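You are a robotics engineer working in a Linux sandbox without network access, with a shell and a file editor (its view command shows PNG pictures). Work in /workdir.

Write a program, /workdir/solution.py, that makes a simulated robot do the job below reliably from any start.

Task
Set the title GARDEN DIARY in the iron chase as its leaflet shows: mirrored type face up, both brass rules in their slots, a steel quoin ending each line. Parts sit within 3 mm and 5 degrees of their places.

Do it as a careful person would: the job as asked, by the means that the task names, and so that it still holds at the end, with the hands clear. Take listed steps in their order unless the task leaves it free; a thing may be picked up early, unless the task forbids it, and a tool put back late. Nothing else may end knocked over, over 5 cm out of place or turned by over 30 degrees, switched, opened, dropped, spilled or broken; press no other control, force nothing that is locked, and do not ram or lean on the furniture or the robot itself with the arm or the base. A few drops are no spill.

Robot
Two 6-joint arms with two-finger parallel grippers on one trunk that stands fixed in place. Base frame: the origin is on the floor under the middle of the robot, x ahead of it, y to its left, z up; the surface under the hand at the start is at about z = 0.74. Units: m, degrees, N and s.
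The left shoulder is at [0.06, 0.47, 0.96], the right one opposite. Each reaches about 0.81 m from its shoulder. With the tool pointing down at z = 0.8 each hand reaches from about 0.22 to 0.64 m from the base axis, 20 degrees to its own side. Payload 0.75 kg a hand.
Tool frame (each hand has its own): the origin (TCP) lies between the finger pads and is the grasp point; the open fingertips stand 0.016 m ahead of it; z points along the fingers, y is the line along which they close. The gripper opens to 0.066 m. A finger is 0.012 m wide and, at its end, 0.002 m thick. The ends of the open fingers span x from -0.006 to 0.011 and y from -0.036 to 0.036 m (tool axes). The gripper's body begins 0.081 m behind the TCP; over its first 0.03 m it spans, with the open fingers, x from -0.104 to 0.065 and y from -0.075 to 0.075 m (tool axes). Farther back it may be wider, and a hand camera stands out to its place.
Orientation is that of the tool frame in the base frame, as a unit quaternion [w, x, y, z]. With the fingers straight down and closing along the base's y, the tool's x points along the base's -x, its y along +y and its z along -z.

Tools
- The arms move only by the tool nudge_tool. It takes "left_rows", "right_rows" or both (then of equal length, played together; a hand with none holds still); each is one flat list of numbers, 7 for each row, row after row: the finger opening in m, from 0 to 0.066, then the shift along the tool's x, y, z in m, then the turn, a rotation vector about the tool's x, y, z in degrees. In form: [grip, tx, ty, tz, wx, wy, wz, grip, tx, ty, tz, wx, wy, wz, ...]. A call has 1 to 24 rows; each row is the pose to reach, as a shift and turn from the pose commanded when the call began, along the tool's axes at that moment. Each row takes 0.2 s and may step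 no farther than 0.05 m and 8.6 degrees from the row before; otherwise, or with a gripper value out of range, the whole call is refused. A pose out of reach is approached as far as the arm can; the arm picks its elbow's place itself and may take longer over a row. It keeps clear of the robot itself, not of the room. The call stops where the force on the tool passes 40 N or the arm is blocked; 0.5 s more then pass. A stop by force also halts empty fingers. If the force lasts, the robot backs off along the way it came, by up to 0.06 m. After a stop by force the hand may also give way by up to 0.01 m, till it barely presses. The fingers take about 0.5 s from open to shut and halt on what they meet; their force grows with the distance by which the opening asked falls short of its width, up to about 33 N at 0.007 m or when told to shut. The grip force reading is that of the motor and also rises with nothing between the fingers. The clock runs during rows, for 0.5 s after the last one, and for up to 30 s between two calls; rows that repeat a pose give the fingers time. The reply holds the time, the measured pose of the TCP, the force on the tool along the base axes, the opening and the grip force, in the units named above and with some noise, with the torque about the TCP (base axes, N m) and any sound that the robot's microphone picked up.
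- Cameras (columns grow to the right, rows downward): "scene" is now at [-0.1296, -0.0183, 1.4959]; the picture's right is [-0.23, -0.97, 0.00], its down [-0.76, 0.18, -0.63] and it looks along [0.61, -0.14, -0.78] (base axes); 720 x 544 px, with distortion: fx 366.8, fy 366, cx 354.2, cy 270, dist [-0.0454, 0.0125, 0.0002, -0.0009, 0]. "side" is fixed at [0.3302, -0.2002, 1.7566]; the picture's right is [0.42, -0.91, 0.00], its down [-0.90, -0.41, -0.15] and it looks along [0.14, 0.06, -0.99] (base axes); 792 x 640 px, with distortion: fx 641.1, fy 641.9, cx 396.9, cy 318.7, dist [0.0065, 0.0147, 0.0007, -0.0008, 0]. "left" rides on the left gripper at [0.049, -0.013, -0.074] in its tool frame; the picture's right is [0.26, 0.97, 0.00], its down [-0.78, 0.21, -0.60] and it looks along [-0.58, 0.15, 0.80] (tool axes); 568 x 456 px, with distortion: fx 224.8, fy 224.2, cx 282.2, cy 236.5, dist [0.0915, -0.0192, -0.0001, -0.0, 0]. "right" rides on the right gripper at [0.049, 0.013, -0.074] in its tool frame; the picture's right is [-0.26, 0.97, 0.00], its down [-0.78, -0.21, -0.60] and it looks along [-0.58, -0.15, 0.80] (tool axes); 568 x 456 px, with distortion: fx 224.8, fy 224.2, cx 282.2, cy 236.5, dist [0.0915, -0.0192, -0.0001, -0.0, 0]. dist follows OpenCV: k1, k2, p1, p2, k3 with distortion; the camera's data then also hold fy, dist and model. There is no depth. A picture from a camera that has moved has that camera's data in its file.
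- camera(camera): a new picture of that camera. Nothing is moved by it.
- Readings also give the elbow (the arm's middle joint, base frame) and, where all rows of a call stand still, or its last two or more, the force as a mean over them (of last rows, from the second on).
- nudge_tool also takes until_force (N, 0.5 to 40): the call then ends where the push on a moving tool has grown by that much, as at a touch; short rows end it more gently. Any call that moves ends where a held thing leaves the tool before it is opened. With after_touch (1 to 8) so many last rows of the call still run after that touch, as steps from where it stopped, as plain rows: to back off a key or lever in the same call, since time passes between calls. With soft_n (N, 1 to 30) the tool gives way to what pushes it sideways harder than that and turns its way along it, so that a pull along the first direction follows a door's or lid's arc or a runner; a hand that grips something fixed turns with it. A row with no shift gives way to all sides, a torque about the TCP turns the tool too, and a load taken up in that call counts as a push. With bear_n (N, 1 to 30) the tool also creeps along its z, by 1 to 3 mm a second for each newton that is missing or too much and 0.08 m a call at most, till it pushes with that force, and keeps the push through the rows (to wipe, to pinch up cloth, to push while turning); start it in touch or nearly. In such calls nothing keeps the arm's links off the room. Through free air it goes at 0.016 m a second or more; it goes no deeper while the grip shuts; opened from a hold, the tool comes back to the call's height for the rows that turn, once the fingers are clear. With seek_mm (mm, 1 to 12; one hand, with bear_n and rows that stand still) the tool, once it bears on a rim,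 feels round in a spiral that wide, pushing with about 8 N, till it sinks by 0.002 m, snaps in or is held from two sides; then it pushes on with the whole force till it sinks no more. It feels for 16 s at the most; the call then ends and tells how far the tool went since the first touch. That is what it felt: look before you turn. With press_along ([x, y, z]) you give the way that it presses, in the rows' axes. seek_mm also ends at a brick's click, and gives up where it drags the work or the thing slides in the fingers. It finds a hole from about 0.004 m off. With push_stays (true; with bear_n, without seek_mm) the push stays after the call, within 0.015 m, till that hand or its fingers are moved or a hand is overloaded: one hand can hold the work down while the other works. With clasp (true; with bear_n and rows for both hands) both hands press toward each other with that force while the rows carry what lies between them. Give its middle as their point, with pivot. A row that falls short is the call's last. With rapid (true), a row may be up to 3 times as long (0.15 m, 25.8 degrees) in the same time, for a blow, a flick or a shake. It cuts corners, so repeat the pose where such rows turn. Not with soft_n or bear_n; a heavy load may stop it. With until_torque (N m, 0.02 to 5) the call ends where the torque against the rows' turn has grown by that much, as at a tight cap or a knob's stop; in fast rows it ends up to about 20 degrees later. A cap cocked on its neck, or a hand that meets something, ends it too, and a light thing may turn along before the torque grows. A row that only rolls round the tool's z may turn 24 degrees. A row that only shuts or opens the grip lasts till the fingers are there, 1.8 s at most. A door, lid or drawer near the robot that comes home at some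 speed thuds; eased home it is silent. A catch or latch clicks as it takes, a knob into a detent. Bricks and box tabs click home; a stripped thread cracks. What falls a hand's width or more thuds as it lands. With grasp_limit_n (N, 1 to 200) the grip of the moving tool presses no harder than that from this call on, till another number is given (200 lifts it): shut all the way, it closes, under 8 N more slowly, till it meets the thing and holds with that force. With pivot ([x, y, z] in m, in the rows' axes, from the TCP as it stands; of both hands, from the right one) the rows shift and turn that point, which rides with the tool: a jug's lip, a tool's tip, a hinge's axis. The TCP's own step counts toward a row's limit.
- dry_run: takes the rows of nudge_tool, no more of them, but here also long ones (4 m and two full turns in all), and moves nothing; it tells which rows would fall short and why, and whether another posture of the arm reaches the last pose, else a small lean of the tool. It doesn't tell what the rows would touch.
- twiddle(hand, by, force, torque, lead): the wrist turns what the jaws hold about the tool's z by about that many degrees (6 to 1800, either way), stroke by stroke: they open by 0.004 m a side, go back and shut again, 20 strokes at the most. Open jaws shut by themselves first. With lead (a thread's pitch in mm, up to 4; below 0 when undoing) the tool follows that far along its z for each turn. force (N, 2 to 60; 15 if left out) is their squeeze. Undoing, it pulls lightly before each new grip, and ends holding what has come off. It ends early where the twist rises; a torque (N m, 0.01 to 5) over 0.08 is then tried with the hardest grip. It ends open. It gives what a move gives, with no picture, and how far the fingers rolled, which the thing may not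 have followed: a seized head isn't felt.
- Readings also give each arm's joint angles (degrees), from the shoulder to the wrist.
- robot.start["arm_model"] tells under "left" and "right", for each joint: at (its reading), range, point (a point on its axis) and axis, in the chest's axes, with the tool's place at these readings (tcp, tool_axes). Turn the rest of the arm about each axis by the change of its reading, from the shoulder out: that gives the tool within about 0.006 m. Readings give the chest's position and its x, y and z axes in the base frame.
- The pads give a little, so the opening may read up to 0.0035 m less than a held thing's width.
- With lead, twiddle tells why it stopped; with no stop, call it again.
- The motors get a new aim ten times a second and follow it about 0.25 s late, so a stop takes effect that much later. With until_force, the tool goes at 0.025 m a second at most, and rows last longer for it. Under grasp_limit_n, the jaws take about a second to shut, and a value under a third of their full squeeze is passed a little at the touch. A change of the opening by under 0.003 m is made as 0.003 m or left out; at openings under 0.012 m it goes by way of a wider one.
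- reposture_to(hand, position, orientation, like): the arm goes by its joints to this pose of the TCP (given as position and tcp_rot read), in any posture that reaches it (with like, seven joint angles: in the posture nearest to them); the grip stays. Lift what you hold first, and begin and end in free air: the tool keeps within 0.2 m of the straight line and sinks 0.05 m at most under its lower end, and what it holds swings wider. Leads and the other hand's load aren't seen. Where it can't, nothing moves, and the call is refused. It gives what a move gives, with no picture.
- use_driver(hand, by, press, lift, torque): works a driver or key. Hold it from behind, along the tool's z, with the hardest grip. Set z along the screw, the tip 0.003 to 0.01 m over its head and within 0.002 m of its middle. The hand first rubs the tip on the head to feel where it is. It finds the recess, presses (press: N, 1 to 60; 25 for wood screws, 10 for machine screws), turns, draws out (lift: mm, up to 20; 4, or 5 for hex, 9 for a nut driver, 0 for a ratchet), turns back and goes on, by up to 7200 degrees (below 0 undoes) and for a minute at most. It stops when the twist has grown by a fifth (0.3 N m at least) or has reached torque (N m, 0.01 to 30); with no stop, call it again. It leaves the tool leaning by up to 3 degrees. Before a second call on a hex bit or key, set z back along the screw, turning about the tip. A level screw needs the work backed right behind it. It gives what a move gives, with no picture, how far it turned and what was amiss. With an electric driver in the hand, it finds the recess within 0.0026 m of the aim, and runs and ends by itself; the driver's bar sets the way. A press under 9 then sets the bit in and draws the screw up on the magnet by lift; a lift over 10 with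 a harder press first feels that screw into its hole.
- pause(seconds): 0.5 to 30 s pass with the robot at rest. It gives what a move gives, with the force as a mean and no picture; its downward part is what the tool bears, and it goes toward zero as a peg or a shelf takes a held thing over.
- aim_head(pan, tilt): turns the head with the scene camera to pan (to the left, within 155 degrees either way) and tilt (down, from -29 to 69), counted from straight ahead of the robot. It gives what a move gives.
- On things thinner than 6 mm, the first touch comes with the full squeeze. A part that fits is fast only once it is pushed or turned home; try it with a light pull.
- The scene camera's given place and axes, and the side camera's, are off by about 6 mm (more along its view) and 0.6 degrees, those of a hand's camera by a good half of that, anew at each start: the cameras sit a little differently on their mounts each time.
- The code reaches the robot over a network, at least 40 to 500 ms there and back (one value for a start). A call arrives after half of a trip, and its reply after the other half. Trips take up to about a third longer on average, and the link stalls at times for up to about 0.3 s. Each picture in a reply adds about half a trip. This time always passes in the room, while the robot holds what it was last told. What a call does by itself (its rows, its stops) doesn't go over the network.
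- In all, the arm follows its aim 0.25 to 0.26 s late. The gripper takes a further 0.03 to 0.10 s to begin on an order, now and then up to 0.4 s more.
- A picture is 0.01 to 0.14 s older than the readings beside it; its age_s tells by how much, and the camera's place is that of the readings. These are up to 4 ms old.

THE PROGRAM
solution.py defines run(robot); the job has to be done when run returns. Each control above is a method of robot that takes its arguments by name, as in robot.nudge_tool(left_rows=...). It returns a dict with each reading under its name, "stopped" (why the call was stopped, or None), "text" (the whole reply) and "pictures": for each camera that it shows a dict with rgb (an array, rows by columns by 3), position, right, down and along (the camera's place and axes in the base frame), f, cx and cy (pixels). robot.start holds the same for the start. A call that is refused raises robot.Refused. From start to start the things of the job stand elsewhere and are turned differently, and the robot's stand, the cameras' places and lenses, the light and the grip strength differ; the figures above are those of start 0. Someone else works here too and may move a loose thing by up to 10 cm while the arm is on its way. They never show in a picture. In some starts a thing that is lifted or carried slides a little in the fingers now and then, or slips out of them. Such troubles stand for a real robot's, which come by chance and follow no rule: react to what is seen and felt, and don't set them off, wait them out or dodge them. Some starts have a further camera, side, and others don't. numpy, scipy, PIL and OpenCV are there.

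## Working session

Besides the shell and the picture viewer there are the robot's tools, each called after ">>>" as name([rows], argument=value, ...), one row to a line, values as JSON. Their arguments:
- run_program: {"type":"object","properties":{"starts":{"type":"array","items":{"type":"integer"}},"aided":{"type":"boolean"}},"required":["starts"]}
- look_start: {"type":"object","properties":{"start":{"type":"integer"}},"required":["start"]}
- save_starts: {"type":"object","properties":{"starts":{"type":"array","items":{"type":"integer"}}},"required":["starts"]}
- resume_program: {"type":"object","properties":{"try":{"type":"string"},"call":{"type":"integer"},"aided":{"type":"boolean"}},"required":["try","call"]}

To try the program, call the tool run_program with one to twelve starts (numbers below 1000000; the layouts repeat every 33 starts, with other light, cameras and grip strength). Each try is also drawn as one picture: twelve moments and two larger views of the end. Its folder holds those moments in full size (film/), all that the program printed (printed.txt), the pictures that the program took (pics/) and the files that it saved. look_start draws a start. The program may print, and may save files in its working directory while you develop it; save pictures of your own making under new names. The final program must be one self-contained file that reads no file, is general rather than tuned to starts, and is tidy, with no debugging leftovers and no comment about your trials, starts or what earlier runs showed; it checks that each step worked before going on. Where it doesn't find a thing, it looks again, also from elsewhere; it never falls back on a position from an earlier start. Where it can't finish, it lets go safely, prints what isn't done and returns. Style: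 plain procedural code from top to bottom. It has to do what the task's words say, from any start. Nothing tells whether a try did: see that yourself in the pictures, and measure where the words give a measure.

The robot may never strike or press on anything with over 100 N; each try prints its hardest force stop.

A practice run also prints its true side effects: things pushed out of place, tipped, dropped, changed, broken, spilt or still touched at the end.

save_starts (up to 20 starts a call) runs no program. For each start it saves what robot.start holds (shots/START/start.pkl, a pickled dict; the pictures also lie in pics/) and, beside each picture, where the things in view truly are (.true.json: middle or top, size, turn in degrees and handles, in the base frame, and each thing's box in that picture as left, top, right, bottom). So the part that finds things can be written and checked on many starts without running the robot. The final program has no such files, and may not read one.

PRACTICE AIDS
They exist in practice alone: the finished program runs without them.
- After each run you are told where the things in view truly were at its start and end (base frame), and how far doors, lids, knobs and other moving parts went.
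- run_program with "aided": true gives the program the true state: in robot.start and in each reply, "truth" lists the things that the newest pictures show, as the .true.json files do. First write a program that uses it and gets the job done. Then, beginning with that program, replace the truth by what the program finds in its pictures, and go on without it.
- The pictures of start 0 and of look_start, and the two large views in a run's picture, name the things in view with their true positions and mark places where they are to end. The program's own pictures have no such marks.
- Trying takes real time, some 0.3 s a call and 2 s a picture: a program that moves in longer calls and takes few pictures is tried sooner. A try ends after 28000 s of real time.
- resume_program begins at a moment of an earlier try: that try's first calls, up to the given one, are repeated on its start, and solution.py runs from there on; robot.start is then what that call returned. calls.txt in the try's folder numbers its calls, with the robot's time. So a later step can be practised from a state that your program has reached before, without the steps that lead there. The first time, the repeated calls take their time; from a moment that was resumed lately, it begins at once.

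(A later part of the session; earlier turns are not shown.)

```bash
cd /workdir && cat src/00_head.py src/10_geometry.py src/20_models.py
```

```text
"""Sets the title GARDEN DIARY in the iron chase: mirrored type, two brass rules and two steel quoins.

The head camera finds the chase and the trays. Each arm calibrates itself on the type that its own camera sees.
The right hand draws the chase into its reach and sets every part; what it cannot reach, a hand first brings to a
clear spot on the table. Lengths are in metres and angles in degrees, except joint angles and twists (radians).
"""
import functools

import cv2
import numpy as np
from scipy.ndimage import gaussian_filter1d, maximum_filter
from scipy.optimize import least_squares
from scipy.spatial.transform import Rotation

# The title as the leaflet shows it. Mirrored type runs from the right end of a line to the left.
LINES = (("G", "A", "R", "D", "E", "N", "quoin"), ("leaf", "D", "I", "A", "R", "Y", "leaf", "quoin"))

# The parts' bodies (along the line, across it, height) and the outlines of their reliefs in tenths of a millimetre.
WIDTHS = {"G": 0.0244, "A": 0.0275, "R": 0.0199, "D": 0.0229, "E": 0.0183, "N": 0.0261, "I": 0.0129, "Y": 0.0215,
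          "leaf": 0.0170, "quoin": 0.0220}
SIZE = {**{kind: (width, 0.032, 0.0206) for kind, width in WIDTHS.items()},
        "quoin": (0.022, 0.032, 0.021), "rule": (0.150, 0.008, 0.023)}
LETTERS = tuple("GARDENIY")
EITHER_WAY = ("N", "I", "leaf", "quoin", "rule")   # these look the same after a half turn
RELIEF = 0.0024
GLYPHS = {
    "G": "-84 121 -59 131 -25 139 24 137 65 121 94 89 110 42 113 -19 100 -75 77 -107 51 -127 13 -137 -40 -135 -91 "
         "-121 -92 -35 -111 -26 -110 -11 -15 -11 -15 -26 -41 -33 -40 -109 -19 -115 6 -114 28 -105 45 -83 59 -42 60 "
         "23 51 70 31 104 -5 115 -42 109 -66 93 -69 61 -85 58",
    "A": "-26 138 26 138 109 -113 126 -122 126 -137 54 -137 57 -122 84 -115 63 -48 -25 -48 -47 -115 -23 -122 -20 "
         "-137 -127 -137 -127 -123 -109 -115 / 17 87 57 -23 -18 -23",
    "R": "-15 137 87 137 89 121 69 111 69 -113 87 -122 88 -137 8 -137 11 -121 30 -115 29 -21 10 -25 -34 -137 -89 "
         "-137 -86 -121 -69 -114 -29 -19 -52 8 -60 47 -58 88 -45 118 / 30 113 29 1 -5 5 -19 28 -20 86 -8 109",
    "D": "-17 137 101 137 103 122 78 110 78 -113 101 -121 103 -136 -23 -137 -58 -123 -84 -97 -101 -43 -103 32 -91 "
         "82 -75 106 -52 126 / 29 113 29 -113 -13 -113 -34 -99 -47 -69 -51 -18 -50 34 -44 65 -33 89 -11 108",
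    "E": "-70 138 80 138 79 121 59 112 59 -113 79 -122 81 -138 -78 -137 -81 -60 -69 -61 -58 -112 15 -113 16 -10 "
         "-27 -10 -34 -39 -46 -41 -46 44 -34 44 -28 16 16 15 15 112 -50 111 -58 67 -70 67",
    "N": "-117 137 -37 136 -39 120 -68 112 -67 -34 43 136 121 137 118 120 92 111 91 -115 117 -123 117 -138 38 -137 "
         "42 -123 70 -115 69 75 -68 -135 -90 -139 -89 111 -117 121",
    "I": "-53 135 50 137 49 119 27 112 27 -116 49 -122 49 -137 -52 -137 -50 -122 -25 -114 -25 111 -50 120",
    "Y": "-97 139 -32 138 -35 122 -55 112 -16 5 23 112 1 121 0 139 93 140 96 122 77 113 21 -27 21 -112 48 -121 52 "
         "-137 -55 -138 -52 -121 -25 -113 -24 -27 -77 111 -97 123",
    "leaf": "0 133 47 70 67 -1 47 -74 0 -135 -46 -72 -64 0 -45 71",
}

# The chase: distances from its middle, and heights over the table.
OUTER, INNER = (0.0960, 0.0799), (0.0820, 0.0668)
CHANNEL, SLOT, SLOT_END = (0.01105, 0.0438), (0.0581, 0.0668), 0.0757
BED, STRIP, FRAME = 0.006, 0.0157, 0.016
TABLE, TABLE_EDGE = 0.74, 0.23
TRAY, TRAY_FLOOR, TRAY_RIM = (0.290, 0.228), 0.004, 0.011

# Rough colours, as (top, side) for the solids. The sides of steel mirror the ground.
TABLE_COLOUR, TRAY_COLOUR = (195, 150, 90), (105, 68, 45)
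BOXWOOD, INK, GREEN = ((200, 160, 95), (125, 92, 46)), ((70, 66, 62), (40, 35, 30)), ((70, 120, 55), (35, 60, 28))
STEEL, BRASS = ((190, 186, 180), None), ((175, 125, 32), (78, 42, 8))
IRON, FURNITURE = ((75, 72, 68), (26, 25, 23)), ((130, 82, 52), (50, 28, 14))
BED_COLOURS = ((185, 178, 160), (40, 40, 40))

# A finger in the tool's frame, y counted outward from the opening: five points round the outline of its end
# (inner face, tip, back), and points that enclose the rest of it.
FINGER_END = np.array([[-10.0, 2.3, -10.0], [-1.05, -0.1, 15.6], [8.9, -0.1, 15.6], [8.9, 2.0, 15.6], [14.1, 12.8, -10.0]]) / 1000
FINGER_ROOT = np.array([[-34, 7, -75], [22, 6, -48], [22, 30, -48], [22, 30, -75], [22, 6, -75]]) / 1000
KNUCKLE = np.array([[x, y, z] for x in (-5, 29) for y in (5, 30) for z in (-42, -62)]) / 1000
CAMERA_BROW = np.array([[66, y, -61] for y in range(-36, 37, 12)]) / 1000   # the camera's foremost edge
PINCH = np.array([0.004, 0.0, 0.0156])   # the middle between the fingertips' edges
OPEN = 0.066

HANDS = ("right", "left")
PARK = {"right": (0.30, -0.50, 1.0), "left": (0.30, 0.45, 1.0)}    # out of the head camera's way
ASIDE = {"right": (0.36, -0.38, 0.88), "left": (0.34, 0.30, 0.92)}   # out of the other hand's way
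CARRY = TABLE + 0.068   # height of the fingertips between two places
HOVER = 0.035           # how far over a grasp the hand takes its last look
GRIP_HEIGHT = 0.0132    # fingertips over the foot of a held part
DOWN = np.diag([-1.0, 1.0, -1.0, 1.0])   # fingers straight down, the camera on the robot's side

ARMS = {}    # for each hand: its model, its calibration and its present state
WORLD = {}   # the robot, and what is known of the table
# ---------------------------------------------------------------- geometry

def turn(vector):
    """Rotation matrix of a rotation vector in radians."""
    return cv2.Rodrigues(np.array(vector, float))[0]


def about(axis, degrees):
    return turn(np.eye(3)["xyz".index(axis)] * np.radians(degrees))


def pose(rotation=np.eye(3), position=(0, 0, 0)):
    T = np.eye(4)
    T[:3, :3], T[:3, 3] = rotation, position
    return T


def shift(x=0.0, y=0.0, z=0.0):
    return pose(position=(x, y, z))


def spin(axis, degrees):
    return pose(about(axis, degrees))


def flat(x, y, z, yaw=0.0):
    return pose(about("z", yaw), (x, y, z))


def yaw_of(T):
    return np.degrees(np.arctan2(T[1, 0] - T[0, 1], T[0, 0] + T[1, 1]))


def lean_of(T):
    return np.degrees(np.arccos(np.clip(T[2, 2], -1, 1)))


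def wrap(degrees, period=360.0):
    return (degrees + period / 2) % period - period / 2


def inverse(T):
    return pose(T[:3, :3].T, -T[:3, :3].T @ T[:3, 3])


def apply(T, points):
    return np.asarray(points) @ T[:3, :3].T + T[:3, 3]


def twist(T):
    """A pose as six numbers: its shift and its rotation vector."""
    return np.r_[T[:3, 3], Rotation.from_matrix(T[:3, :3]).as_rotvec()]


def untwist(six):
    return pose(turn(six[3:]), six[:3])


def apart(A, B):
    """Distance between two poses, seen from above."""
    return np.linalg.norm(A[:2, 3] - B[:2, 3])


def squared_up(matrix):
    u, _, v = np.linalg.svd(matrix)
    return u @ v


def project(view, points):
    """Pixels of points that are given in the camera's frame."""
    depth = np.maximum(points[..., 2], 1e-4)
    x, y = points[..., 0] / depth, points[..., 1] / depth
    k1, k2, p1, p2, k3 = view["dist"]
    r2 = np.minimum(x * x + y * y, 3.5)
    scale = 1 + r2 * (k1 + r2 * (k2 + r2 * k3))
    return np.stack([view["f"] * (x * scale + 2 * p1 * x * y + p2 * (r2 + 2 * x * x)) + view["cx"],
                     view["fy"] * (y * scale + 2 * p2 * x * y + p1 * (r2 + 2 * y * y)) + view["cy"]], -1)


def rays(view, pixels):
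    """Directions of pixels in the camera's frame."""
    lens = np.array([[view["f"], 0, view["cx"]], [0, view["fy"], view["cy"]], [0, 0, 1]])
    plane = cv2.undistortPointsIter(np.array(pixels, float).reshape(-1, 1, 2), lens, np.array(view["dist"], float),
                                    None, None, (cv2.TERM_CRITERIA_COUNT, 10, 0)).reshape(-1, 2)
    return np.c_[plane, np.ones(len(plane))]


def sample(image, pixels, outside=0):
    pixels = pixels.astype(np.float32)
    return cv2.remap(image, pixels[..., 0], pixels[..., 1], cv2.INTER_LINEAR, borderValue=outside)
# ---------------------------------------------------------------- models of the things

def block(low, high, colours, relief=None):
    """A box with a top and a side colour; a relief is a box cut to the outline of a glyph."""
    low, high = np.array(low, float), np.array(high, float)
    return dict(T=shift(*(low + high) / 2), half=(high - low) / 2, colours=colours, relief=relief)


def placed(model, T):
    return [dict(box, T=T @ box["T"]) for box in model]


def glyph_outlines(kind):
    return [np.array(loop.split(), float).reshape(-1, 2) * 1e-4 for loop in GLYPHS[kind].split("/")]


@functools.cache
def glyph_stencil(kind):
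    """The glyph as a picture of 0.1 mm pixels, indexed by [y, x], its middle at [200, 200]."""
    loops = [np.round(loop * 1e4 + 200).astype(np.int32) for loop in glyph_outlines(kind)]
    return cv2.fillPoly(np.zeros((401, 401), np.uint8), loops, 1)


def part_model(kind):
    """A part's frame has its origin in the middle of the foot, x along the line and y toward the glyph's head."""
    x, y, z = SIZE[kind]
    body = block([-x / 2, -y / 2, 0], [x / 2, y / 2, z], {"quoin": STEEL, "rule": BRASS}.get(kind, BOXWOOD))
    if kind not in GLYPHS:
        return [body]
    return [body, block([-x / 2, -y / 2, z], [x / 2, y / 2, z + RELIEF], GREEN if kind == "leaf" else INK, kind)]


def chase_model():
    """The chase's frame has its origin on the table under its middle, x along the lines and y toward the first line."""
    model = [block([-INNER[0], -INNER[1], 0], [*INNER, BED], BED_COLOURS),
             block([-INNER[0], -CHANNEL[0], 0], [INNER[0], CHANNEL[0], STRIP], FURNITURE),
             block([INNER[0], -OUTER[1], 0], [*OUTER, FRAME], IRON),
             block([-INNER[0], INNER[1], 0], [INNER[0], OUTER[1], FRAME], IRON),
             block([-INNER[0], CHANNEL[1], 0], [INNER[0], SLOT[0], STRIP], FURNITURE),
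             block([SLOT_END, SLOT[0], 0], [INNER[0], SLOT[1], STRIP], FURNITURE),
             block([-INNER[0], SLOT[0], 0], [-SLOT_END, SLOT[1], STRIP], FURNITURE)]
    return model + placed(model[2:], spin("z", 180))


def tray_model():
    return [block([-TRAY[0] / 2, -TRAY[1] / 2, 0], [TRAY[0] / 2, TRAY[1] / 2, TRAY_RIM], (TRAY_COLOUR, TRAY_COLOUR))]


def cast(eye, directions, model, ground):
    """The colours that rays from the eye meet in a model, and after how many of their lengths."""
    nearest = np.full(len(directions), np.inf)
    colours = np.tile(np.array(ground, float), (len(directions), 1))
    for box in model:
        start, along = apply(inverse(box["T"]), eye), directions @ box["T"][:3, :3] + 1e-12
        middle, reach = -start / along, box["half"] / np.abs(along)
        entries = middle - reach
        entry, leave = entries.max(1), (middle + reach).min(1)
        hit = np.flatnonzero((entry < leave) & (entry > 0) & (entry < nearest))
        side = entries[hit, 2] < entry[hit]
        if box["relief"]:
            depths = np.linspace(entry[hit], leave[hit], 5)
            cells = np.round((start[:2] + depths[..., None] * along[hit, :2]) * 1e4).astype(int) + 200
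            inside = glyph_stencil(box["relief"])[cells[..., 1], cells[..., 0]] > 0
            hit, side = hit[inside.any(0)], (side | ~inside[0])[inside.any(0)]
        nearest[hit] = entry[hit]
        top, flank = box["colours"]
        colours[hit] = np.where(side[:, None], flank or 0.7 * np.array(ground), top)
    return colours, nearest


def edge_points(model, spacing):
    """Points along all edges of a model, and the edges' directions there."""
    points, directions = [], []
    for box in model:
        x, y, z = box["half"]
        loops = glyph_outlines(box["relief"]) if box["relief"] else [np.array([[x, y], [-x, y], [-x, -y], [x, -y]])]
        edges = [([*a, level], [*b, level]) for loop in loops for a, b in zip(loop, np.roll(loop, 1, 0)) for level in (z, -z)]
        if not box["relief"]:
            edges += [([*corner, z], [*corner, -z]) for corner in loops[0]]
        for a, b in apply(box["T"], np.array(edges)):
            length = np.linalg.norm(b - a)
            count = int(length / spacing + 0.3)
            points += [a + (b - a) * (i + 0.5) / count for i in range(count)]
            directions += [(b - a) / length] * count
    return np.array(points), np.array(directions)


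# ---------------------------------------------------------------- fitting a model to a picture

PROFILE = 3.0   # pixels on each side of an edge that are compared


def brightness(colours):
    return np.log(colours[..., 0] + 25)


def greyness(colours):
    """High on iron, steel and ink, low on wood."""
    return (colours[..., 2] + 8) / (colours[..., 0] + 8)


def yellowness(colours):
    """High on brass, also where it glares."""
    return np.maximum((colours[..., 1] - colours[..., 2]) / (colours[..., 1] + 15), (colours[..., 1] - 150) / 130)


def outlined(colours, model):
    """What shows a model's edges best: its colours, or of a metal, which mirrors the room, only the hue."""
    hue = {BRASS: yellowness, STEEL: greyness}.get(model[0]["colours"])
    return colours if hue is None else 300 * np.maximum(hue(colours), 0)[..., None]


def match_edges(view, T, edges, scene, ground, reach):
    """Finds a model's visible edges within reach pixels of where the pose T (in the camera's frame) puts them.

    Returns the indices of the points sought, which of them were found, their pixels and the edges' normals there."""
    points, directions = edges
    seen = apply(T, points)
    pixels = project(view, seen)
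    along = project(view, apply(T, points + 1e-4 * directions)) - pixels
    along /= np.linalg.norm(along, axis=1, keepdims=True) + 1e-12
    normals = np.c_[-along[:, 1], along[:, 0]]
    back = inverse(T)

    def across(keep, offsets):
        return pixels[keep, None] + np.asarray(offsets)[None, :, None] * normals[keep, None]

    def expected(keep, offsets):
        colours, depths = cast(back[:3, 3], rays(view, across(keep, offsets)) @ back[:3, :3].T, scene, ground)
        return outlined(colours.reshape(len(keep), -1, 3), scene), depths.reshape(len(keep), -1)

    keep = np.flatnonzero((seen[:, 2] > 0.02) & (np.hypot(seen[:, 0], seen[:, 1]) < 1.7 * seen[:, 2]))
    if len(keep):
        keep = keep[sample(view["open"], across(keep, [-PROFILE - 1, 0, PROFILE + 1])).min(1) > 0]
    if len(keep):
        colours, depths = expected(keep, [-0.35, 0.35])
        keep = keep[(np.ptp(colours, axis=1).max(1) > 25) & (depths.max(1) > seen[keep, 2] - 0.002)]
    if not len(keep):
        return keep, keep > 0, pixels[:0], normals[:0]
    wanted = expected(keep, np.arange(-PROFILE - 2, PROFILE + 2.01, 0.25) + 1e-3)[0]
    wanted = np.sqrt(gaussian_filter1d(wanted ** 2, 4.0, axis=1))[:, 8:-8:2].transpose(0, 2, 1)
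    wanted -= wanted.mean(2, keepdims=True)
    line = across(keep, np.arange(-PROFILE - reach, PROFILE + reach + 0.01, 0.5))
    real = outlined(sum(sample(view["image"], line + side * along[keep, None]) for side in (-1, 0, 1)) / 3, scene)
    real = np.lib.stride_tricks.sliding_window_view(real, wanted.shape[2], axis=1)
    real = real - real.mean(3, keepdims=True)
    strength = np.sqrt((wanted ** 2).sum((1, 2)))[:, None] + 1e-6
    score = np.einsum("kscw,kcw->ks", real, wanted) / strength / np.sqrt((real ** 2).sum((2, 3)) + (0.15 * strength) ** 2)
    best = score[:, 1:-1].argmax(1) + 1
    before, peak, after = (score[np.arange(len(keep)), best + i] for i in (-1, 0, 1))
    offset = (best + np.clip(0.5 * (before - after) / np.minimum(before - 2 * peak + after, -1e-9), -1, 1)) * 0.5 - reach
    good = (peak > 0.75) & (peak >= before) & (peak >= after)
    return keep, good, (pixels[keep] + offset[:, None] * normals[keep])[good], normals[keep][good]


def fit_model(view, guess, model, leeway, reaches, around=(), ground=TABLE_COLOUR, spacing=0.0015):
    """Refines a model's pose in the camera's frame; leeway is how far the guess may be off, as a twist.

    Returns the pose with its information matrix, the visible points of the edges, and which and how many of them agree."""
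    edges, T = edge_points(model, spacing), guess
    prior = np.diag(1 / np.square(leeway))
    for reach in reaches:
        sought, agree, pixels, normals = match_edges(view, T, edges, [*model, *around], ground, reach)
        points = edges[0][sought[agree]]
        if len(points) < 8:
            T, agree, information = guess, agree & False, np.zeros((6, 6))
            break

        def misses(T):
            return ((project(view, apply(T, points)) - pixels) * normals).sum(1)

        for _ in range(5):
            miss = misses(T)
            slope = np.stack([(misses(T @ untwist(step)) - miss) / 1e-5 for step in np.eye(6) * 1e-5], 1)
            spread = max(0.6, 0.4 * (reach - 1), 1.5 * np.median(np.abs(miss)))
            weight = 1 / (1 + (miss / spread) ** 2) ** 2 / spread ** 2
            information = slope.T @ (slope * weight[:, None])
            T = T @ untwist(-np.linalg.solve(information + prior, slope.T @ (weight * miss) + prior @ twist(inverse(guess) @ T)))
        agree[agree] = np.abs(misses(T)) < 0.8
    return dict(T=T, information=information, points=edges[0][sought], directions=edges[1][sought], agree=agree,
                count=int(agree.sum()), share=agree.sum() / max(1, len(agree)))


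def share_of(fit, chosen):
    """The share of some of a fit's points that agree; a handful counts for little."""
    return fit["agree"][chosen].sum() / (chosen.sum() + 2)
```

```bash
cd /workdir && cat src/30_find.py
```

```text
# ---------------------------------------------------------------- finding things in a picture

def grid(xs, ys, z):
    return np.stack([*np.meshgrid(xs, ys), np.full((len(ys), len(xs)), z)], -1)


def overhead(view, xs, ys, z):
    """A level plane as seen from straight above, indexed by [y, x], and where the picture shows it."""
    points = apply(inverse(view["T"]), grid(xs, ys, z))
    pixels = project(view, points)
    shown = (sample(view["open"], pixels) > 0) & (np.hypot(points[..., 0], points[..., 1]) < 1.7 * points[..., 2])
    return sample(view["image"], pixels), shown


@functools.cache
def templates(kind, step):
    """A thing from above at many turns: its feature, the turns, the patterns and the weights of their pixels."""
    if kind == "chase":
        model, feature, rim, turns = chase_model(), greyness, 0.012, np.arange(0, 180, 3.0)
    elif kind == "tray":
        model, feature, rim, turns = tray_model(), brightness, 0.024, np.arange(0, 180, 3.0)
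    elif kind in GLYPHS:
        model, feature, rim, turns = part_model(kind), greyness, 0.002, np.arange(0, 360, 10.0)
    elif kind == "quoin":
        model, feature, rim, turns = part_model(kind), greyness, 0.006, np.arange(0, 180, 7.5)
    else:
        model, feature, rim, turns = part_model(kind), yellowness, 0.010, np.arange(0, 180, 2.0)
    half = np.max([np.abs(box["T"][:2, 3]) + box["half"][:2] for box in model], 0) + rim
    radius = int(np.linalg.norm(half) / step) + 1
    fine = np.arange(-3 * radius, 3 * radius + 1) * step / 3
    points = grid(fine, fine, 0.0)
    colours = cast(np.array([0, 0, 10.0]), points.reshape(-1, 3) - [0, 0, 10.0], model, TABLE_COLOUR)[0]
    weight = (np.abs(points[..., :2]) < half).all(-1).astype(np.float32)
    if kind == "chase":
        weight[(colours.reshape(points.shape) == BED_COLOURS[0]).all(-1) & (np.abs(points[..., 1]) < SLOT[0])] = 0
    pattern = feature(colours.reshape(points.shape)).astype(np.float32)
    both = cv2.GaussianBlur(np.dstack([pattern * weight, weight]), (0, 0), 1.6)
    cells = grid(fine[::3], fine[::3], 0.0)
    turned = np.array([sample(both, (cells @ about("z", yaw))[..., :2] * 3 / step + 3 * radius) for yaw in turns])
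    weights = (turned[..., 1] > 0.75).reshape(len(turns), -1).astype(np.float32)
    patterns = (turned[..., 0] / np.maximum(turned[..., 1], 0.1)).reshape(len(turns), -1)
    patterns = (patterns - (patterns * weights).sum(1, keepdims=True) / weights.sum(1, keepdims=True)) * weights
    return feature, turns, patterns / np.linalg.norm(patterns, axis=1, keepdims=True), weights


def scan(view, kinds, xs, ys, z, least):
    """Template search on a level plane. Returns the local best matches as (score, kind, x, y, yaw), best first."""
    step = round(xs[1] - xs[0], 5)
    colours, shown = overhead(view, xs, ys, z)
    matches = []
    if not shown.any():
        return matches
    for kind in kinds:
        feature, turns, patterns, weights = templates(kind, step)
        image = feature(colours)
        image = np.where(shown, image - np.median(image[shown]), 0).astype(np.float32)
        size = int(round(patterns.shape[1] ** 0.5))
        spread = cv2.blur(image ** 2, (size // 2, size // 2)) - cv2.blur(image, (size // 2, size // 2)) ** 2
        if kind in ("rule", "quoin"):
            worth = image > 0.18
        else:
            worth = spread > 0.06 ** 2 if kind in GLYPHS else shown
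        rows, columns = np.nonzero(worth & shown)
        windows = np.lib.stride_tricks.sliding_window_view(np.pad(image, size // 2), (size, size))
        best, which = np.zeros(image.shape), np.zeros(image.shape, int)
        for first in range(0, len(rows), 1000):
            at = rows[first:first + 1000], columns[first:first + 1000]
            patches = windows[at].reshape(len(at[0]), -1)
            area = weights.sum(1)
            variance = patches ** 2 @ weights.T - (patches @ weights.T) ** 2 / area
            score = patches @ patterns.T / np.sqrt(np.maximum(variance, 0) + area * 0.03 ** 2)
            best[at], which[at] = score.max(1), score.argmax(1)
        peaks = np.argwhere((best > least) & (best == maximum_filter(best, max(5, size // 3))))
        matches += [(best[i, j], kind, xs[j], ys[i], turns[which[i, j]]) for i, j in peaks]
    return sorted(matches, reverse=True)


def finger_points(points, side, opening):
    return (points + [0, opening / 2, 0]) * [1, side, 1]


def past_fingers(view, mount, opening, margin):
    """The pixels of a hand's camera that its fingers leave free."""
    free = np.ones(view["rgb"].shape[:2], np.uint8)
    for side in (-1, 1):
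        for piece in (np.vstack([FINGER_END, FINGER_ROOT]), KNUCKLE):
            corners = apply(inverse(mount), finger_points(piece, side, opening))
            lines = np.linspace(corners[:, None], corners[None], 6).reshape(-1, 3)
            cv2.fillConvexPoly(free, cv2.convexHull(project(view, lines).round().astype(np.int32)), 0)
    return cv2.erode(free, np.ones((2 * margin + 1,) * 2, np.uint8), borderValue=0)
```

```bash
cd /workdir && cat src/40_arm.py src/50_survey.py
```

```text
# ---------------------------------------------------------------- the arms

JOINTS = [0, 1, 3, 4, 5, 6]   # the six real ones among the seven readings


def camera_pose(picture):
    return pose(squared_up(np.array([picture["right"], picture["down"], picture["along"]]).T), picture["position"])


def set_up_arm(start, hand):
    model = start["arm_model"][hand]
    chest = pose(squared_up(np.array(start["chest axes"]).T), start["chest position"])
    axes = np.array(model["axis"])[JOINTS] @ chest[:3, :3].T
    zero = np.radians(model["at"])[JOINTS]
    home = chest @ pose(squared_up(np.array(model["tool_axes"]).T), model["tcp"])
    mount = inverse(home) @ camera_pose(start["pictures"][hand])
    ARMS[hand] = dict(points=apply(chest, np.array(model["point"])[JOINTS]), zero=zero, home=home,
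                      axes=axes / np.linalg.norm(axes, axis=1, keepdims=True), given_mount=mount,
                      mount=mount, offsets=np.zeros(6), sense=np.sign(axes[0, 2]), q=zero, aim=home,
                      opening=OPEN, gap=start[hand + "_finger_gap"])


def forward(arm, q):
    """The tool's pose at the joint angles q, and its Jacobian."""
    T, axes, points = np.eye(4), [], []
    for axis, point, angle in zip(arm["axes"], arm["points"], q - arm["zero"]):
        axes.append(T[:3, :3] @ axis)
        points.append(apply(T, point))
        rotation = turn(axis * angle)
        T = T @ pose(rotation, point - rotation @ point)
    T = T @ arm["home"]
    return T, np.vstack([np.cross(axes, T[:3, 3] - np.array(points)).T, np.array(axes).T])


def backward(arm, T, q):
    """The joint angles near q that bring the tool to T, or as near as they can."""
    for _ in range(25):
        here, jacobian = forward(arm, q)
        miss = np.r_[T[:3, 3] - here[:3, 3], Rotation.from_matrix(T[:3, :3] @ here[:3, :3].T).as_rotvec()]
        if np.abs(miss).max() < 1e-6:
            break
        step = np.linalg.solve(jacobian.T @ jacobian + 1e-6 * np.eye(6), jacobian.T @ miss)
        q = q + step * min(1, 0.4 / np.abs(step).max())
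        q[2] = max(q[2], 0.3)
    return q


def tool_pose(hand):
    """Where the tool truly is."""
    arm = ARMS[hand]
    return forward(arm, arm["q"] + arm["offsets"])[0]


def from_shoulder(hand, point):
    """Distance and bearing of a point from a shoulder, seen from above."""
    x, y = np.asarray(point)[:2] - ARMS[hand]["points"][0, :2]
    return np.hypot(x, y), np.degrees(np.arctan2(y, x))


def posture(hand, T):
    """The joint readings at which the tool is truly at T, with the elbow up."""
    arm = ARMS[hand]
    bearing = from_shoulder(hand, T[:3, 3])[1]
    usual = [arm["sense"] * bearing, 35, 70, 0, 75, arm["sense"] * (bearing - yaw_of(T @ DOWN))]
    q = backward(arm, T, np.radians(usual)) - arm["offsets"]
    q[5] = wrap(q[5], 2 * np.pi)
    return q


def reachable(hand, T, spare=0.0):
    """Whether the arm takes this pose well inside its joints' ranges; spare is a further margin in degrees."""
    arm = ARMS[hand]
    if from_shoulder(hand, T[:3, 3] - 0.2 * T[:3, 2])[0] > 0.62:
        return False
    q = posture(hand, T)
    met = np.linalg.norm(forward(arm, q + arm["offsets"])[0][:3, 3] - T[:3, 3]) < 1e-3
    _, shoulder, elbow, twisted, bent, rolled = np.degrees(q)
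    return bool(met and shoulder < 67 - spare and 34 + 2 * spare < elbow < 150 and abs(twisted) < 100
                and 15 < bent < 122 and abs(rolled) < 171 - 2 * spare)


def lag_limits(hand, q):
    """How far the joints rest from their aims: after turning forward, and after turning back."""
    reach = from_shoulder(hand, forward(ARMS[hand], q)[0][:3, 3])[0]
    return np.radians([[-0.18, 0.35, -0.3, -0.2, -0.25, -0.25], [0.18, 0.4 + 3.3 * reach, 0.45, 0.2, 0.25, 0.3]])


def take_readings(reply):
    for hand, arm in ARMS.items():
        w, x, y, z = reply[hand + "_tcp_rot"]
        read = pose(Rotation.from_quat([x, y, z, w]).as_matrix(), reply[hand + "_position"])
        arm["q"] = backward(arm, read, np.radians(reply[hand + "_joint angles"])[JOINTS])
        arm["gap"] = reply[hand + "_finger_gap"]


def send(hand, aims):
    """Plays the motors' aims as rows. Returns whether all of them ran."""
    arm = ARMS[hand]
    steps, last = [], arm["aim"]
    for aim in aims:
        step = twist(inverse(last) @ aim)
        count = int(max(np.linalg.norm(step[:3]) / 0.048, np.linalg.norm(step[3:]) / np.radians(8.2))) + 1
        steps += [last @ untwist(step * (i + 1) / count) for i in range(count)]
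        last = aim
    for first in range(0, len(steps), 20):
        chunk = steps[first:first + 20]
        rows = [[arm["opening"], *twist(inverse(arm["aim"]) @ aim) * np.repeat([1, 180 / np.pi], 3)] for aim in chunk]
        reply = WORLD["robot"].nudge_tool(**{hand + "_rows": np.ravel(rows).tolist()})
        take_readings(reply)
        arm["aim"] = chunk[-1]
        if reply["stopped"] or "short by" in reply["text"]:
            arm["aim"] = forward(arm, arm["q"])[0]
            return False
    return True


def line_to(hand, begin, target, stride):
    """Postures along a straight line from the posture begin to a true pose. What is held upright stays upright."""
    arm, end = ARMS[hand], posture(hand, target)
    origin = forward(arm, begin + arm["offsets"])[0]
    swing = arm["sense"] * np.degrees(end[0] - begin[0] - end[5] + begin[5])
    swing += wrap(yaw_of(target @ inverse(origin)) - swing)
    rest = twist(target @ inverse(spin("z", swing) @ origin))[3:]
    way = target[:3, 3] - origin[:3, 3]
    count = int(max(np.linalg.norm(way) / stride, (abs(swing) + np.degrees(np.linalg.norm(rest))) / 7.6)) + 1
    return [backward(arm, pose(turn(share * rest) @ about("z", share * swing) @ origin[:3, :3], origin[:3, 3] + share * way),
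                     begin + share * (end - begin) + arm["offsets"]) - arm["offsets"]
            for share in np.arange(1, count + 1) / count]


def move(hand, *targets, opening=None, stride=0.035, dwell=0):
    """Takes the tool through the true poses given, leading each joint by its friction. Returns whether it ran on."""
    arm = ARMS[hand]
    if opening is not None:
        arm["opening"] = float(np.clip(opening, 0, OPEN))
    path = [arm["q"]]
    for target in targets:
        path += line_to(hand, path[-1], target, stride)
    led = np.ptp(path, axis=0) > np.radians(0.1)
    lag, aims = arm["q"] - backward(arm, arm["aim"], arm["q"]), []
    for before, q in zip(path, path[1:]):
        lag = np.clip(lag - 25 * (q - before) * led, *lag_limits(hand, q))
        aims.append(forward(arm, q - lag)[0])
    aims = aims or [arm["aim"]]
    return send(hand, aims + aims[-1:] * dwell)


def off_by(hand, T):
    """How far the tool is from a pose, a degree counted as 1.2 mm."""
    miss = twist(inverse(T) @ tool_pose(hand))
    return max(np.linalg.norm(miss[:3]), 0.07 * np.linalg.norm(miss[3:]))


def learn_aim(hand, T):
    """After a move through free air to T: what it missed by tells where the motors truly aim."""
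    arm = ARMS[hand]
    miss = arm["q"] - posture(hand, T)
    arm["aim"] = forward(arm, backward(arm, arm["aim"], arm["q"]) + miss - 0.4 * np.clip(miss, -0.01, 0.01))[0]


def settle(hand, T, tolerance):
    """Brings the tool to rest at T, each time from above, so that friction acts alike. Returns whether it is there."""
    for _ in range(5):
        if not move(hand, *(shift(z=z) @ T for z in (0.02, 0.02, 0.015, 0.01, 0.006, 0.003, 0))) or off_by(hand, T) > 0.006:
            return False
        learn_aim(hand, T)
        if off_by(hand, T) < tolerance:
            break
    return off_by(hand, T) < 2 * tolerance


def lifted(T):
    """A pose raised, if need be, to the height at which the fingers pass over everything on the table."""
    return shift(z=max(0, CARRY - apply(T, PINCH)[2])) @ T


def travel(hand, T, opening=None):
    """Goes up, over and down to a pose in free air, once the other hand is aside. Returns whether it got there."""
    if WORLD["working"] not in (hand, None):
        park(WORLD["working"], ASIDE)
    WORLD["working"] = hand
    for _ in range(3):
        up, over = lifted(tool_pose(hand)), lifted(T)
        if not move(hand, up, up, over, over, T, opening=opening, dwell=1):
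            return False
        learn_aim(hand, T)
        if off_by(hand, T) < 0.012:
            return True
    return False


def park(hand, place=PARK):
    travel(hand, shift(*place[hand]) @ DOWN)
    WORLD["working"] = None


# ---------------------------------------------------------------- the cameras

def look(camera):
    """A new picture, with the camera's best known pose T and the pixels that show the room."""
    view = dict(WORLD["robot"].camera(camera=camera)["pictures"][camera], camera=camera)
    view["image"] = view["rgb"].astype(np.float32)
    if camera in ARMS:
        arm = ARMS[camera]
        arm["q"] = view["q"] = backward(arm, camera_pose(view) @ inverse(arm["given_mount"]), arm["q"])
        view["gap"] = arm["gap"]
        return aligned(view)
    return dict(view, T=camera_pose(view), open=np.ones(view["rgb"].shape[:2], np.uint8))


def aligned(view):
    """A hand's picture under the arm's present calibration."""
    arm = ARMS[view["camera"]]
    return dict(view, T=forward(arm, view["q"] + arm["offsets"])[0] @ arm["mount"],
                open=past_fingers(view, arm["mount"], view["gap"], 2))


def measure_mount(views):
    """Finds the camera's place on its hand from the outline of the fingers. Returns whether that outline was met."""
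    arm, view = ARMS[views[0]["camera"]], views[0]
    light = np.log(cv2.GaussianBlur(np.max([v["image"].max(2) for v in views], 0), (0, 0), 0.7) + 40)
    points, ahead, inside = [], [], []
    for side in (-1, 1):
        corners = finger_points(FINGER_END, side, view["gap"])
        for a, b, shares in ((0, 1, np.linspace(0.05, 0.92, 10)), (1, 2, np.linspace(0.25, 0.75, 6)), (4, 3, np.linspace(0.3, 0.92, 10))):
            points += [corners[a] + share * (corners[b] - corners[a]) for share in shares]
            ahead += [corners[a] + (share + 0.01) * (corners[b] - corners[a]) for share in shares]
            inside += [corners.mean(0)] * len(shares)

    def pixels(error, points):
        return project(view, apply(inverse(arm["given_mount"] @ untwist(error)), points))

    error, leeway = np.zeros(6), np.array([0.003, 0.003, 0.005, 0.005, 0.005, 0.005])
    for reach in (20, 12, 8, 5, 3):
        at = pixels(error, points)
        normals = (pixels(error, ahead) - at) @ [[0, 1], [-1, 0]]
        normals *= (np.sign(((at - pixels(error, inside)) * normals).sum(1)) / np.linalg.norm(normals, axis=1))[:, None]
        steps = np.arange(-reach, reach + 0.1, 0.25)
        slope = gaussian_filter1d(sample(light, at[:, None] + steps[None, :, None] * normals[:, None]), 2, axis=1, order=1)
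        found = at + steps[slope.argmax(1), None] * normals
        error = least_squares(lambda e: np.r_[((pixels(e, points) - found) * normals).sum(1), e / leeway], error,
                              x_scale=leeway, loss="cauchy", f_scale=max(1, reach / 4)).x
    met = np.mean(np.abs(((pixels(error, points) - found) * normals).sum(1)) < 1) > 0.75
    if met:
        arm["mount"] = arm["given_mount"] @ untwist(error)
    return met


def calibrate(hand, sightings):
    """Fits the joints' zero errors so that each upright landmark stands at one place in all pictures.

    A sighting is (view, fit, name of the landmark, height of its foot). Returns the typical miss in metres."""
    arm = ARMS[hand]
    names = sorted({name for _, _, name, _ in sightings})
    first = {name: view["T"] @ fit["T"] for view, fit, name, _ in sightings}
    floor = np.diag(np.square([0.0004] * 3 + [0.004] * 3))
    weights = [np.linalg.cholesky(np.linalg.inv(4 * np.linalg.inv(fit["information"] + np.eye(6)) + floor)).T
               for _, fit, _, _ in sightings]

    def misses(x):
        mount = arm["mount"] @ untwist(x[6:12])
        cameras = {id(view): view for view, _, _, _ in sightings}
        cameras = {key: forward(arm, view["q"] + x[:6])[0] @ mount for key, view in cameras.items()}
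        places = dict(zip(names, x[12:].reshape(-1, 3)))
        return [twist(inverse(cameras[id(view)] @ fit["T"]) @ flat(*places[name][:2], z, np.degrees(places[name][2])))
                for view, fit, name, z in sightings]

    leeway = np.r_[np.radians([2.5] * 6), 0.0004, 0.0004, 0.0006, 0.004, 0.004, 0.004]
    x = np.r_[arm["offsets"], np.zeros(6), np.ravel([[*first[name][:2, 3], np.radians(yaw_of(first[name]))] for name in names])]
    for loss in ("soft_l1", "cauchy"):
        x = least_squares(lambda x: np.r_[np.ravel([w @ m for w, m in zip(weights, misses(x))]), x[:12] / leeway], x,
                          loss=loss, f_scale=2.0, x_scale="jac", max_nfev=30).x
    typical = np.median(np.linalg.norm(np.array(misses(x))[:, :2], axis=1))
    arm["offsets"], arm["mount"] = x[:6], arm["mount"] @ untwist(x[6:12])
    return typical
# ---------------------------------------------------------------- what lies where

class Trouble(Exception):
    """The job cannot go on."""


def within(T, half, points, margin=0.0):
    """Which points lie over a rectangle of the given half sizes at the pose T."""
    local = (np.asarray(points)[..., :2] - T[:2, 3]) @ T[:2, :2]
    return (np.abs(local) < np.asarray(half)[:2] + margin).all(-1)


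def ground_at(point):
    """Height and colour of what a loose part stands on."""
    if any(within(tray, np.array(TRAY) / 2, point) for tray in WORLD["trays"].values()):
        return TABLE + TRAY_FLOOR, TRAY_COLOUR
    return TABLE, TABLE_COLOUR


def chase_in(view):
    """The empty chase in the head's picture, turned so that its lighter strip lies along the second line, or None."""
    for _, _, x, y, yaw in scan(view, ["chase"], np.arange(0.25, 0.8, 0.005), np.arange(-0.55, 0.35, 0.005), TABLE + FRAME, 0.4)[:3]:
        fit = fit_model(view, inverse(view["T"]) @ flat(x, y, TABLE, yaw), chase_model(),
                        (0.01, 0.01, 0.002, 0.005, 0.005, 0.1), (4, 2), spacing=0.005)
        strips = grid(np.linspace(-0.07, 0.07, 29), np.array([1, -1]) * (CHANNEL[1] + SLOT[0]) / 2, STRIP)
        first, second = np.median(brightness(sample(view["image"], project(view, apply(fit["T"], strips)))), axis=1)
        if fit["share"] > 0.6 and 0.04 < abs(first - second) < 0.5:
            T = view["T"] @ fit["T"]
            return flat(*T[:2, 3], TABLE, yaw_of(T) + 180 * (first > second))
    return None


def find_chase_and_trays():
    for pan, tilt in ((-12, 50), (-25, 55), (5, 55), (-12, 40), (-12, 62)):
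        WORLD["robot"].aim_head(pan=pan, tilt=tilt)
        view = look("scene")
        table, shown = overhead(view, np.arange(0.25, 0.6, 0.005), np.arange(-0.5, 0.3, 0.005), TABLE)
        wood = greyness(cv2.blur(view["image"], (3, 3))) < 1.45 * np.percentile(greyness(table[shown]), 30)
        trays = scan(dict(view, open=wood.astype(np.uint8)), ["tray"], np.arange(0.15, 0.9, 0.008),
                     np.arange(-0.8, 0.5, 0.008), TABLE + 0.008, 0.45)[:2]
        WORLD["chase"] = chase_in(view)
        if WORLD["chase"] is not None and len(trays) == 2:
            for hand, (_, _, x, y, yaw) in zip(HANDS, sorted(trays, key=lambda tray: tray[3])):
                T = view["T"] @ fit_model(view, inverse(view["T"]) @ flat(x, y, TABLE, yaw), tray_model(),
                                          (0.01, 0.01, 0.0005, 0.002, 0.002, 0.1), (6, 3), spacing=0.005)["T"]
                WORLD["trays"][hand] = flat(*T[:2, 3], TABLE, yaw_of(T))
            return
    raise Trouble("the chase and the two trays were not found")


def fit_part(view, kind, T, rough=False):
    """Measures an upright part near the pose T. The leeway is wide while the arm is not calibrated."""
    leeway = (0.01, 0.01, 0.008, 0.07, 0.07, 0.2) if rough else (0.01, 0.01, 0.002, 0.008, 0.008, 0.2)
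    reaches = (14, 8, 3, 2) if kind == "rule" else (6, 3, 2)
    fit = fit_model(view, inverse(view["T"]) @ T, part_model(kind), leeway, reaches, ground=ground_at(T[:3, 3])[1])
    share = (fit["share"] + share_of(fit, fit["points"][:, 2] > SIZE[kind][2] + RELIEF / 2)) / 2 if kind in GLYPHS else fit["share"]
    fit["sure"] = share > (0.5 if kind == "rule" else 0.72) and fit["count"] > (45 if kind == "quoin" else 70)
    fit["merit"] = fit["count"] * share ** 4
    return fit


def parts_in(view, kinds=tuple(SIZE), rough=False, near=None):
    """The upright loose parts in a hand's picture, or only those near a pose, as (kind, fit)."""
    xs, ys = (np.arange(-0.24, 0.24, 0.002) + middle for middle in view["T"][:2, 3])
    if near is not None:
        xs, ys = (np.arange(-0.11, 0.11, 0.002) + middle for middle in near[:2, 3])
    spots = []
    for match in scan(view, kinds, xs, ys, TABLE + 0.024, 0.6):
        wanted = near is None or apart(near, shift(*match[2:4])) < (0.04 if match[1] == "rule" else 0.02)
        if wanted and not within(WORLD["chase"], OUTER, match[2:4], -0.005):
            spot = next((s for s in spots if np.hypot(*np.subtract(s[0][2:4], match[2:4])) < 0.012), None)
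            spots.append([match]) if spot is None else spot.append(match)
    found = []
    for spot in spots:
        fits = [(kind, fit_part(view, kind, flat(x, y, ground_at((x, y))[0], yaw), rough)) for _, kind, x, y, yaw in spot[:4]]
        found += sorted((f for f in fits if f[1]["sure"]), key=lambda f: f[1]["merit"])[-1:]
    found.sort(key=lambda f: -f[1]["count"])
    return [f for i, f in enumerate(found)
            if all(np.linalg.norm(f[1]["T"][:3, 3] - other[1]["T"][:3, 3]) > 0.015 for other in found[:i])]


def upright(T):
    return flat(*T[:2, 3], ground_at(T[:3, 3])[0], yaw_of(T))


def forget(part):
    WORLD["loose"] = [other for other in WORLD["loose"] if other is not part]


def note_part(kind, T, merit=np.inf):
    """Enters a part in the list of loose ones, unless something else has been seen better in that place."""
    rivals = [p for p in WORLD["loose"] if apart(p["T"], T) < (0.06 if p["kind"] == kind == "rule" else 0.014)]
    if any(rival["merit"] > merit for rival in rivals):
        return None
    for rival in rivals:
        forget(rival)
    if kind in EITHER_WAY and abs(wrap(yaw_of(T) - next((yaw_of(rival["T"]) for rival in rivals), -90))) > 90:
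        T = T @ spin("z", 180)
    WORLD["loose"].append(dict(kind=kind, T=T, merit=min(merit, 1000)))
    return WORLD["loose"][-1]


def note_parts_in(view):
    for kind, fit in parts_in(view):
        note_part(kind, upright(view["T"] @ fit["T"]), fit["merit"])


def viewpoint(hand, point, yaw, lean=0.0, distance=0.2):
    """A reachable pose from which the hand's camera sees a point clear of the fingers, or None."""
    bearing = from_shoulder(hand, point)[1]
    sight = ARMS[hand]["mount"] @ shift(0, -0.55 * distance, 0.835 * distance)
    for more in (0, 10, 20, 30, 40):
        rotation = (spin("z", bearing) @ spin("y", -lean - more) @ spin("z", yaw - bearing) @ DOWN)[:3, :3]
        T = pose(rotation, np.asarray(point) - rotation @ sight[:3, 3])
        T[2, 3] = max(T[2, 3], 0.82 + 0.001 * abs(lean + more))
        if T[0, 3] < 0.62 and reachable(hand, T, 2):
            return T
    return None


def survey(hand):
    """Looks at the hand's tray from several sides and calibrates the arm on the letters there. Returns the pictures."""
    tray = WORLD["trays"][hand][:3, 3] + [0, 0, 0.025]
    bearing = from_shoulder(hand, tray)[1]
    views, sightings = [], []
    for attempt in range(3):
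        stations = ((-0.05, 0.04, -100, 0, 0.19), (-0.03, -0.05, -70, 15, 0.21), (-0.09, 0.0, -20, -10, 0.17),
                    (0.03, 0.0, 0, 25, 0.23), (-0.03, 0.0, 30, 0, 0.24), (-0.03, 0.06, 75, 18, 0.19), (-0.05, -0.04, 110, 0, 0.19))
        for x, y, yaw, lean, distance in stations:
            T = viewpoint(hand, tray + [x + 0.04 * attempt, y, 0], bearing + yaw + 15 * attempt, lean, distance)
            if T is not None and travel(hand, T, OPEN):
                views.append(look(hand))
        if not views or not measure_mount(views):
            continue
        sightings = [(view, fit, kind, TABLE + TRAY_FLOOR) for view in map(aligned, views)
                     for kind, fit in parts_in(view, LETTERS, rough=True)
                     if within(WORLD["trays"][hand], np.array(TRAY) / 2, (view["T"] @ fit["T"])[:3, 3], 0.02)]
        if len(sightings) >= 12 and calibrate(hand, sightings) < 0.0012:
            return views
    raise Trouble(f"the {hand} arm could not be calibrated")


def match_arms(left_views):
    """Corrects the shoulders' zeros, which one arm cannot tell alone, so that both arms see a letter in one place."""
    letters = [(kind, (view["T"] @ fit["T"])[:3, 3]) for view in map(aligned, left_views) for kind, fit in parts_in(view, LETTERS)]
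    for _, point in sorted(letters, key=lambda letter: from_shoulder("right", letter[1])[0])[:12:4]:
        T = viewpoint("right", point + [0, 0, 0.023], from_shoulder("right", point)[1])
        if T is None or not travel("right", T, OPEN):
            continue
        view = look("right")
        seen = [(kind, (view["T"] @ fit["T"])[:3, 3]) for kind, fit in parts_in(view, LETTERS)]
        pairs = [(a, b) for kind, a in letters for other, b in seen if kind == other and np.linalg.norm(a - b) < 0.04]
        if pairs:
            middle = np.mean(pairs, axis=(0, 1))
            swings = [np.cross(ARMS[hand]["axes"][0], middle - ARMS[hand]["points"][0])[:2] for hand in HANDS]
            angles = np.linalg.solve(np.transpose(swings), np.median([a - b for a, b in pairs], axis=0)[:2])
            ARMS["right"]["offsets"][0] += angles[0]
            ARMS["left"]["offsets"][0] -= angles[1]
            return


def known(kind):
    """The loose parts of a kind, the nearest to the right arm first."""
    return sorted((p for p in WORLD["loose"] if p["kind"] == kind), key=lambda p: from_shoulder("right", p["T"][:3, 3])[0])


def search(kind, wanted, near, radius=1.0):
    """Looks over the table, outward from a point, till so many loose parts of a kind are known."""
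    spots = [(near[0], near[1], yaw) for yaw in (0, 90, -90)]
    spots += [(x, y, yaw) for yaw in (0, 70) for x in np.arange(0.26, 0.75, 0.12) for y in np.arange(-0.6, 0.4, 0.15)]
    for x, y, yaw in sorted(spots, key=lambda s: np.hypot(s[0] - near[0], s[1] - near[1]) + 0.3 * (s[2] == 70)):
        if len(known(kind)) >= wanted:
            return
        hand = min(HANDS, key=lambda hand: from_shoulder(hand, (x, y))[0])
        T = viewpoint(hand, (x, y, TABLE + 0.023), from_shoulder(hand, (x, y))[1] + yaw)
        if np.hypot(x - near[0], y - near[1]) < radius and T is not None and travel(hand, T, OPEN):
            note_parts_in(look(hand))
```

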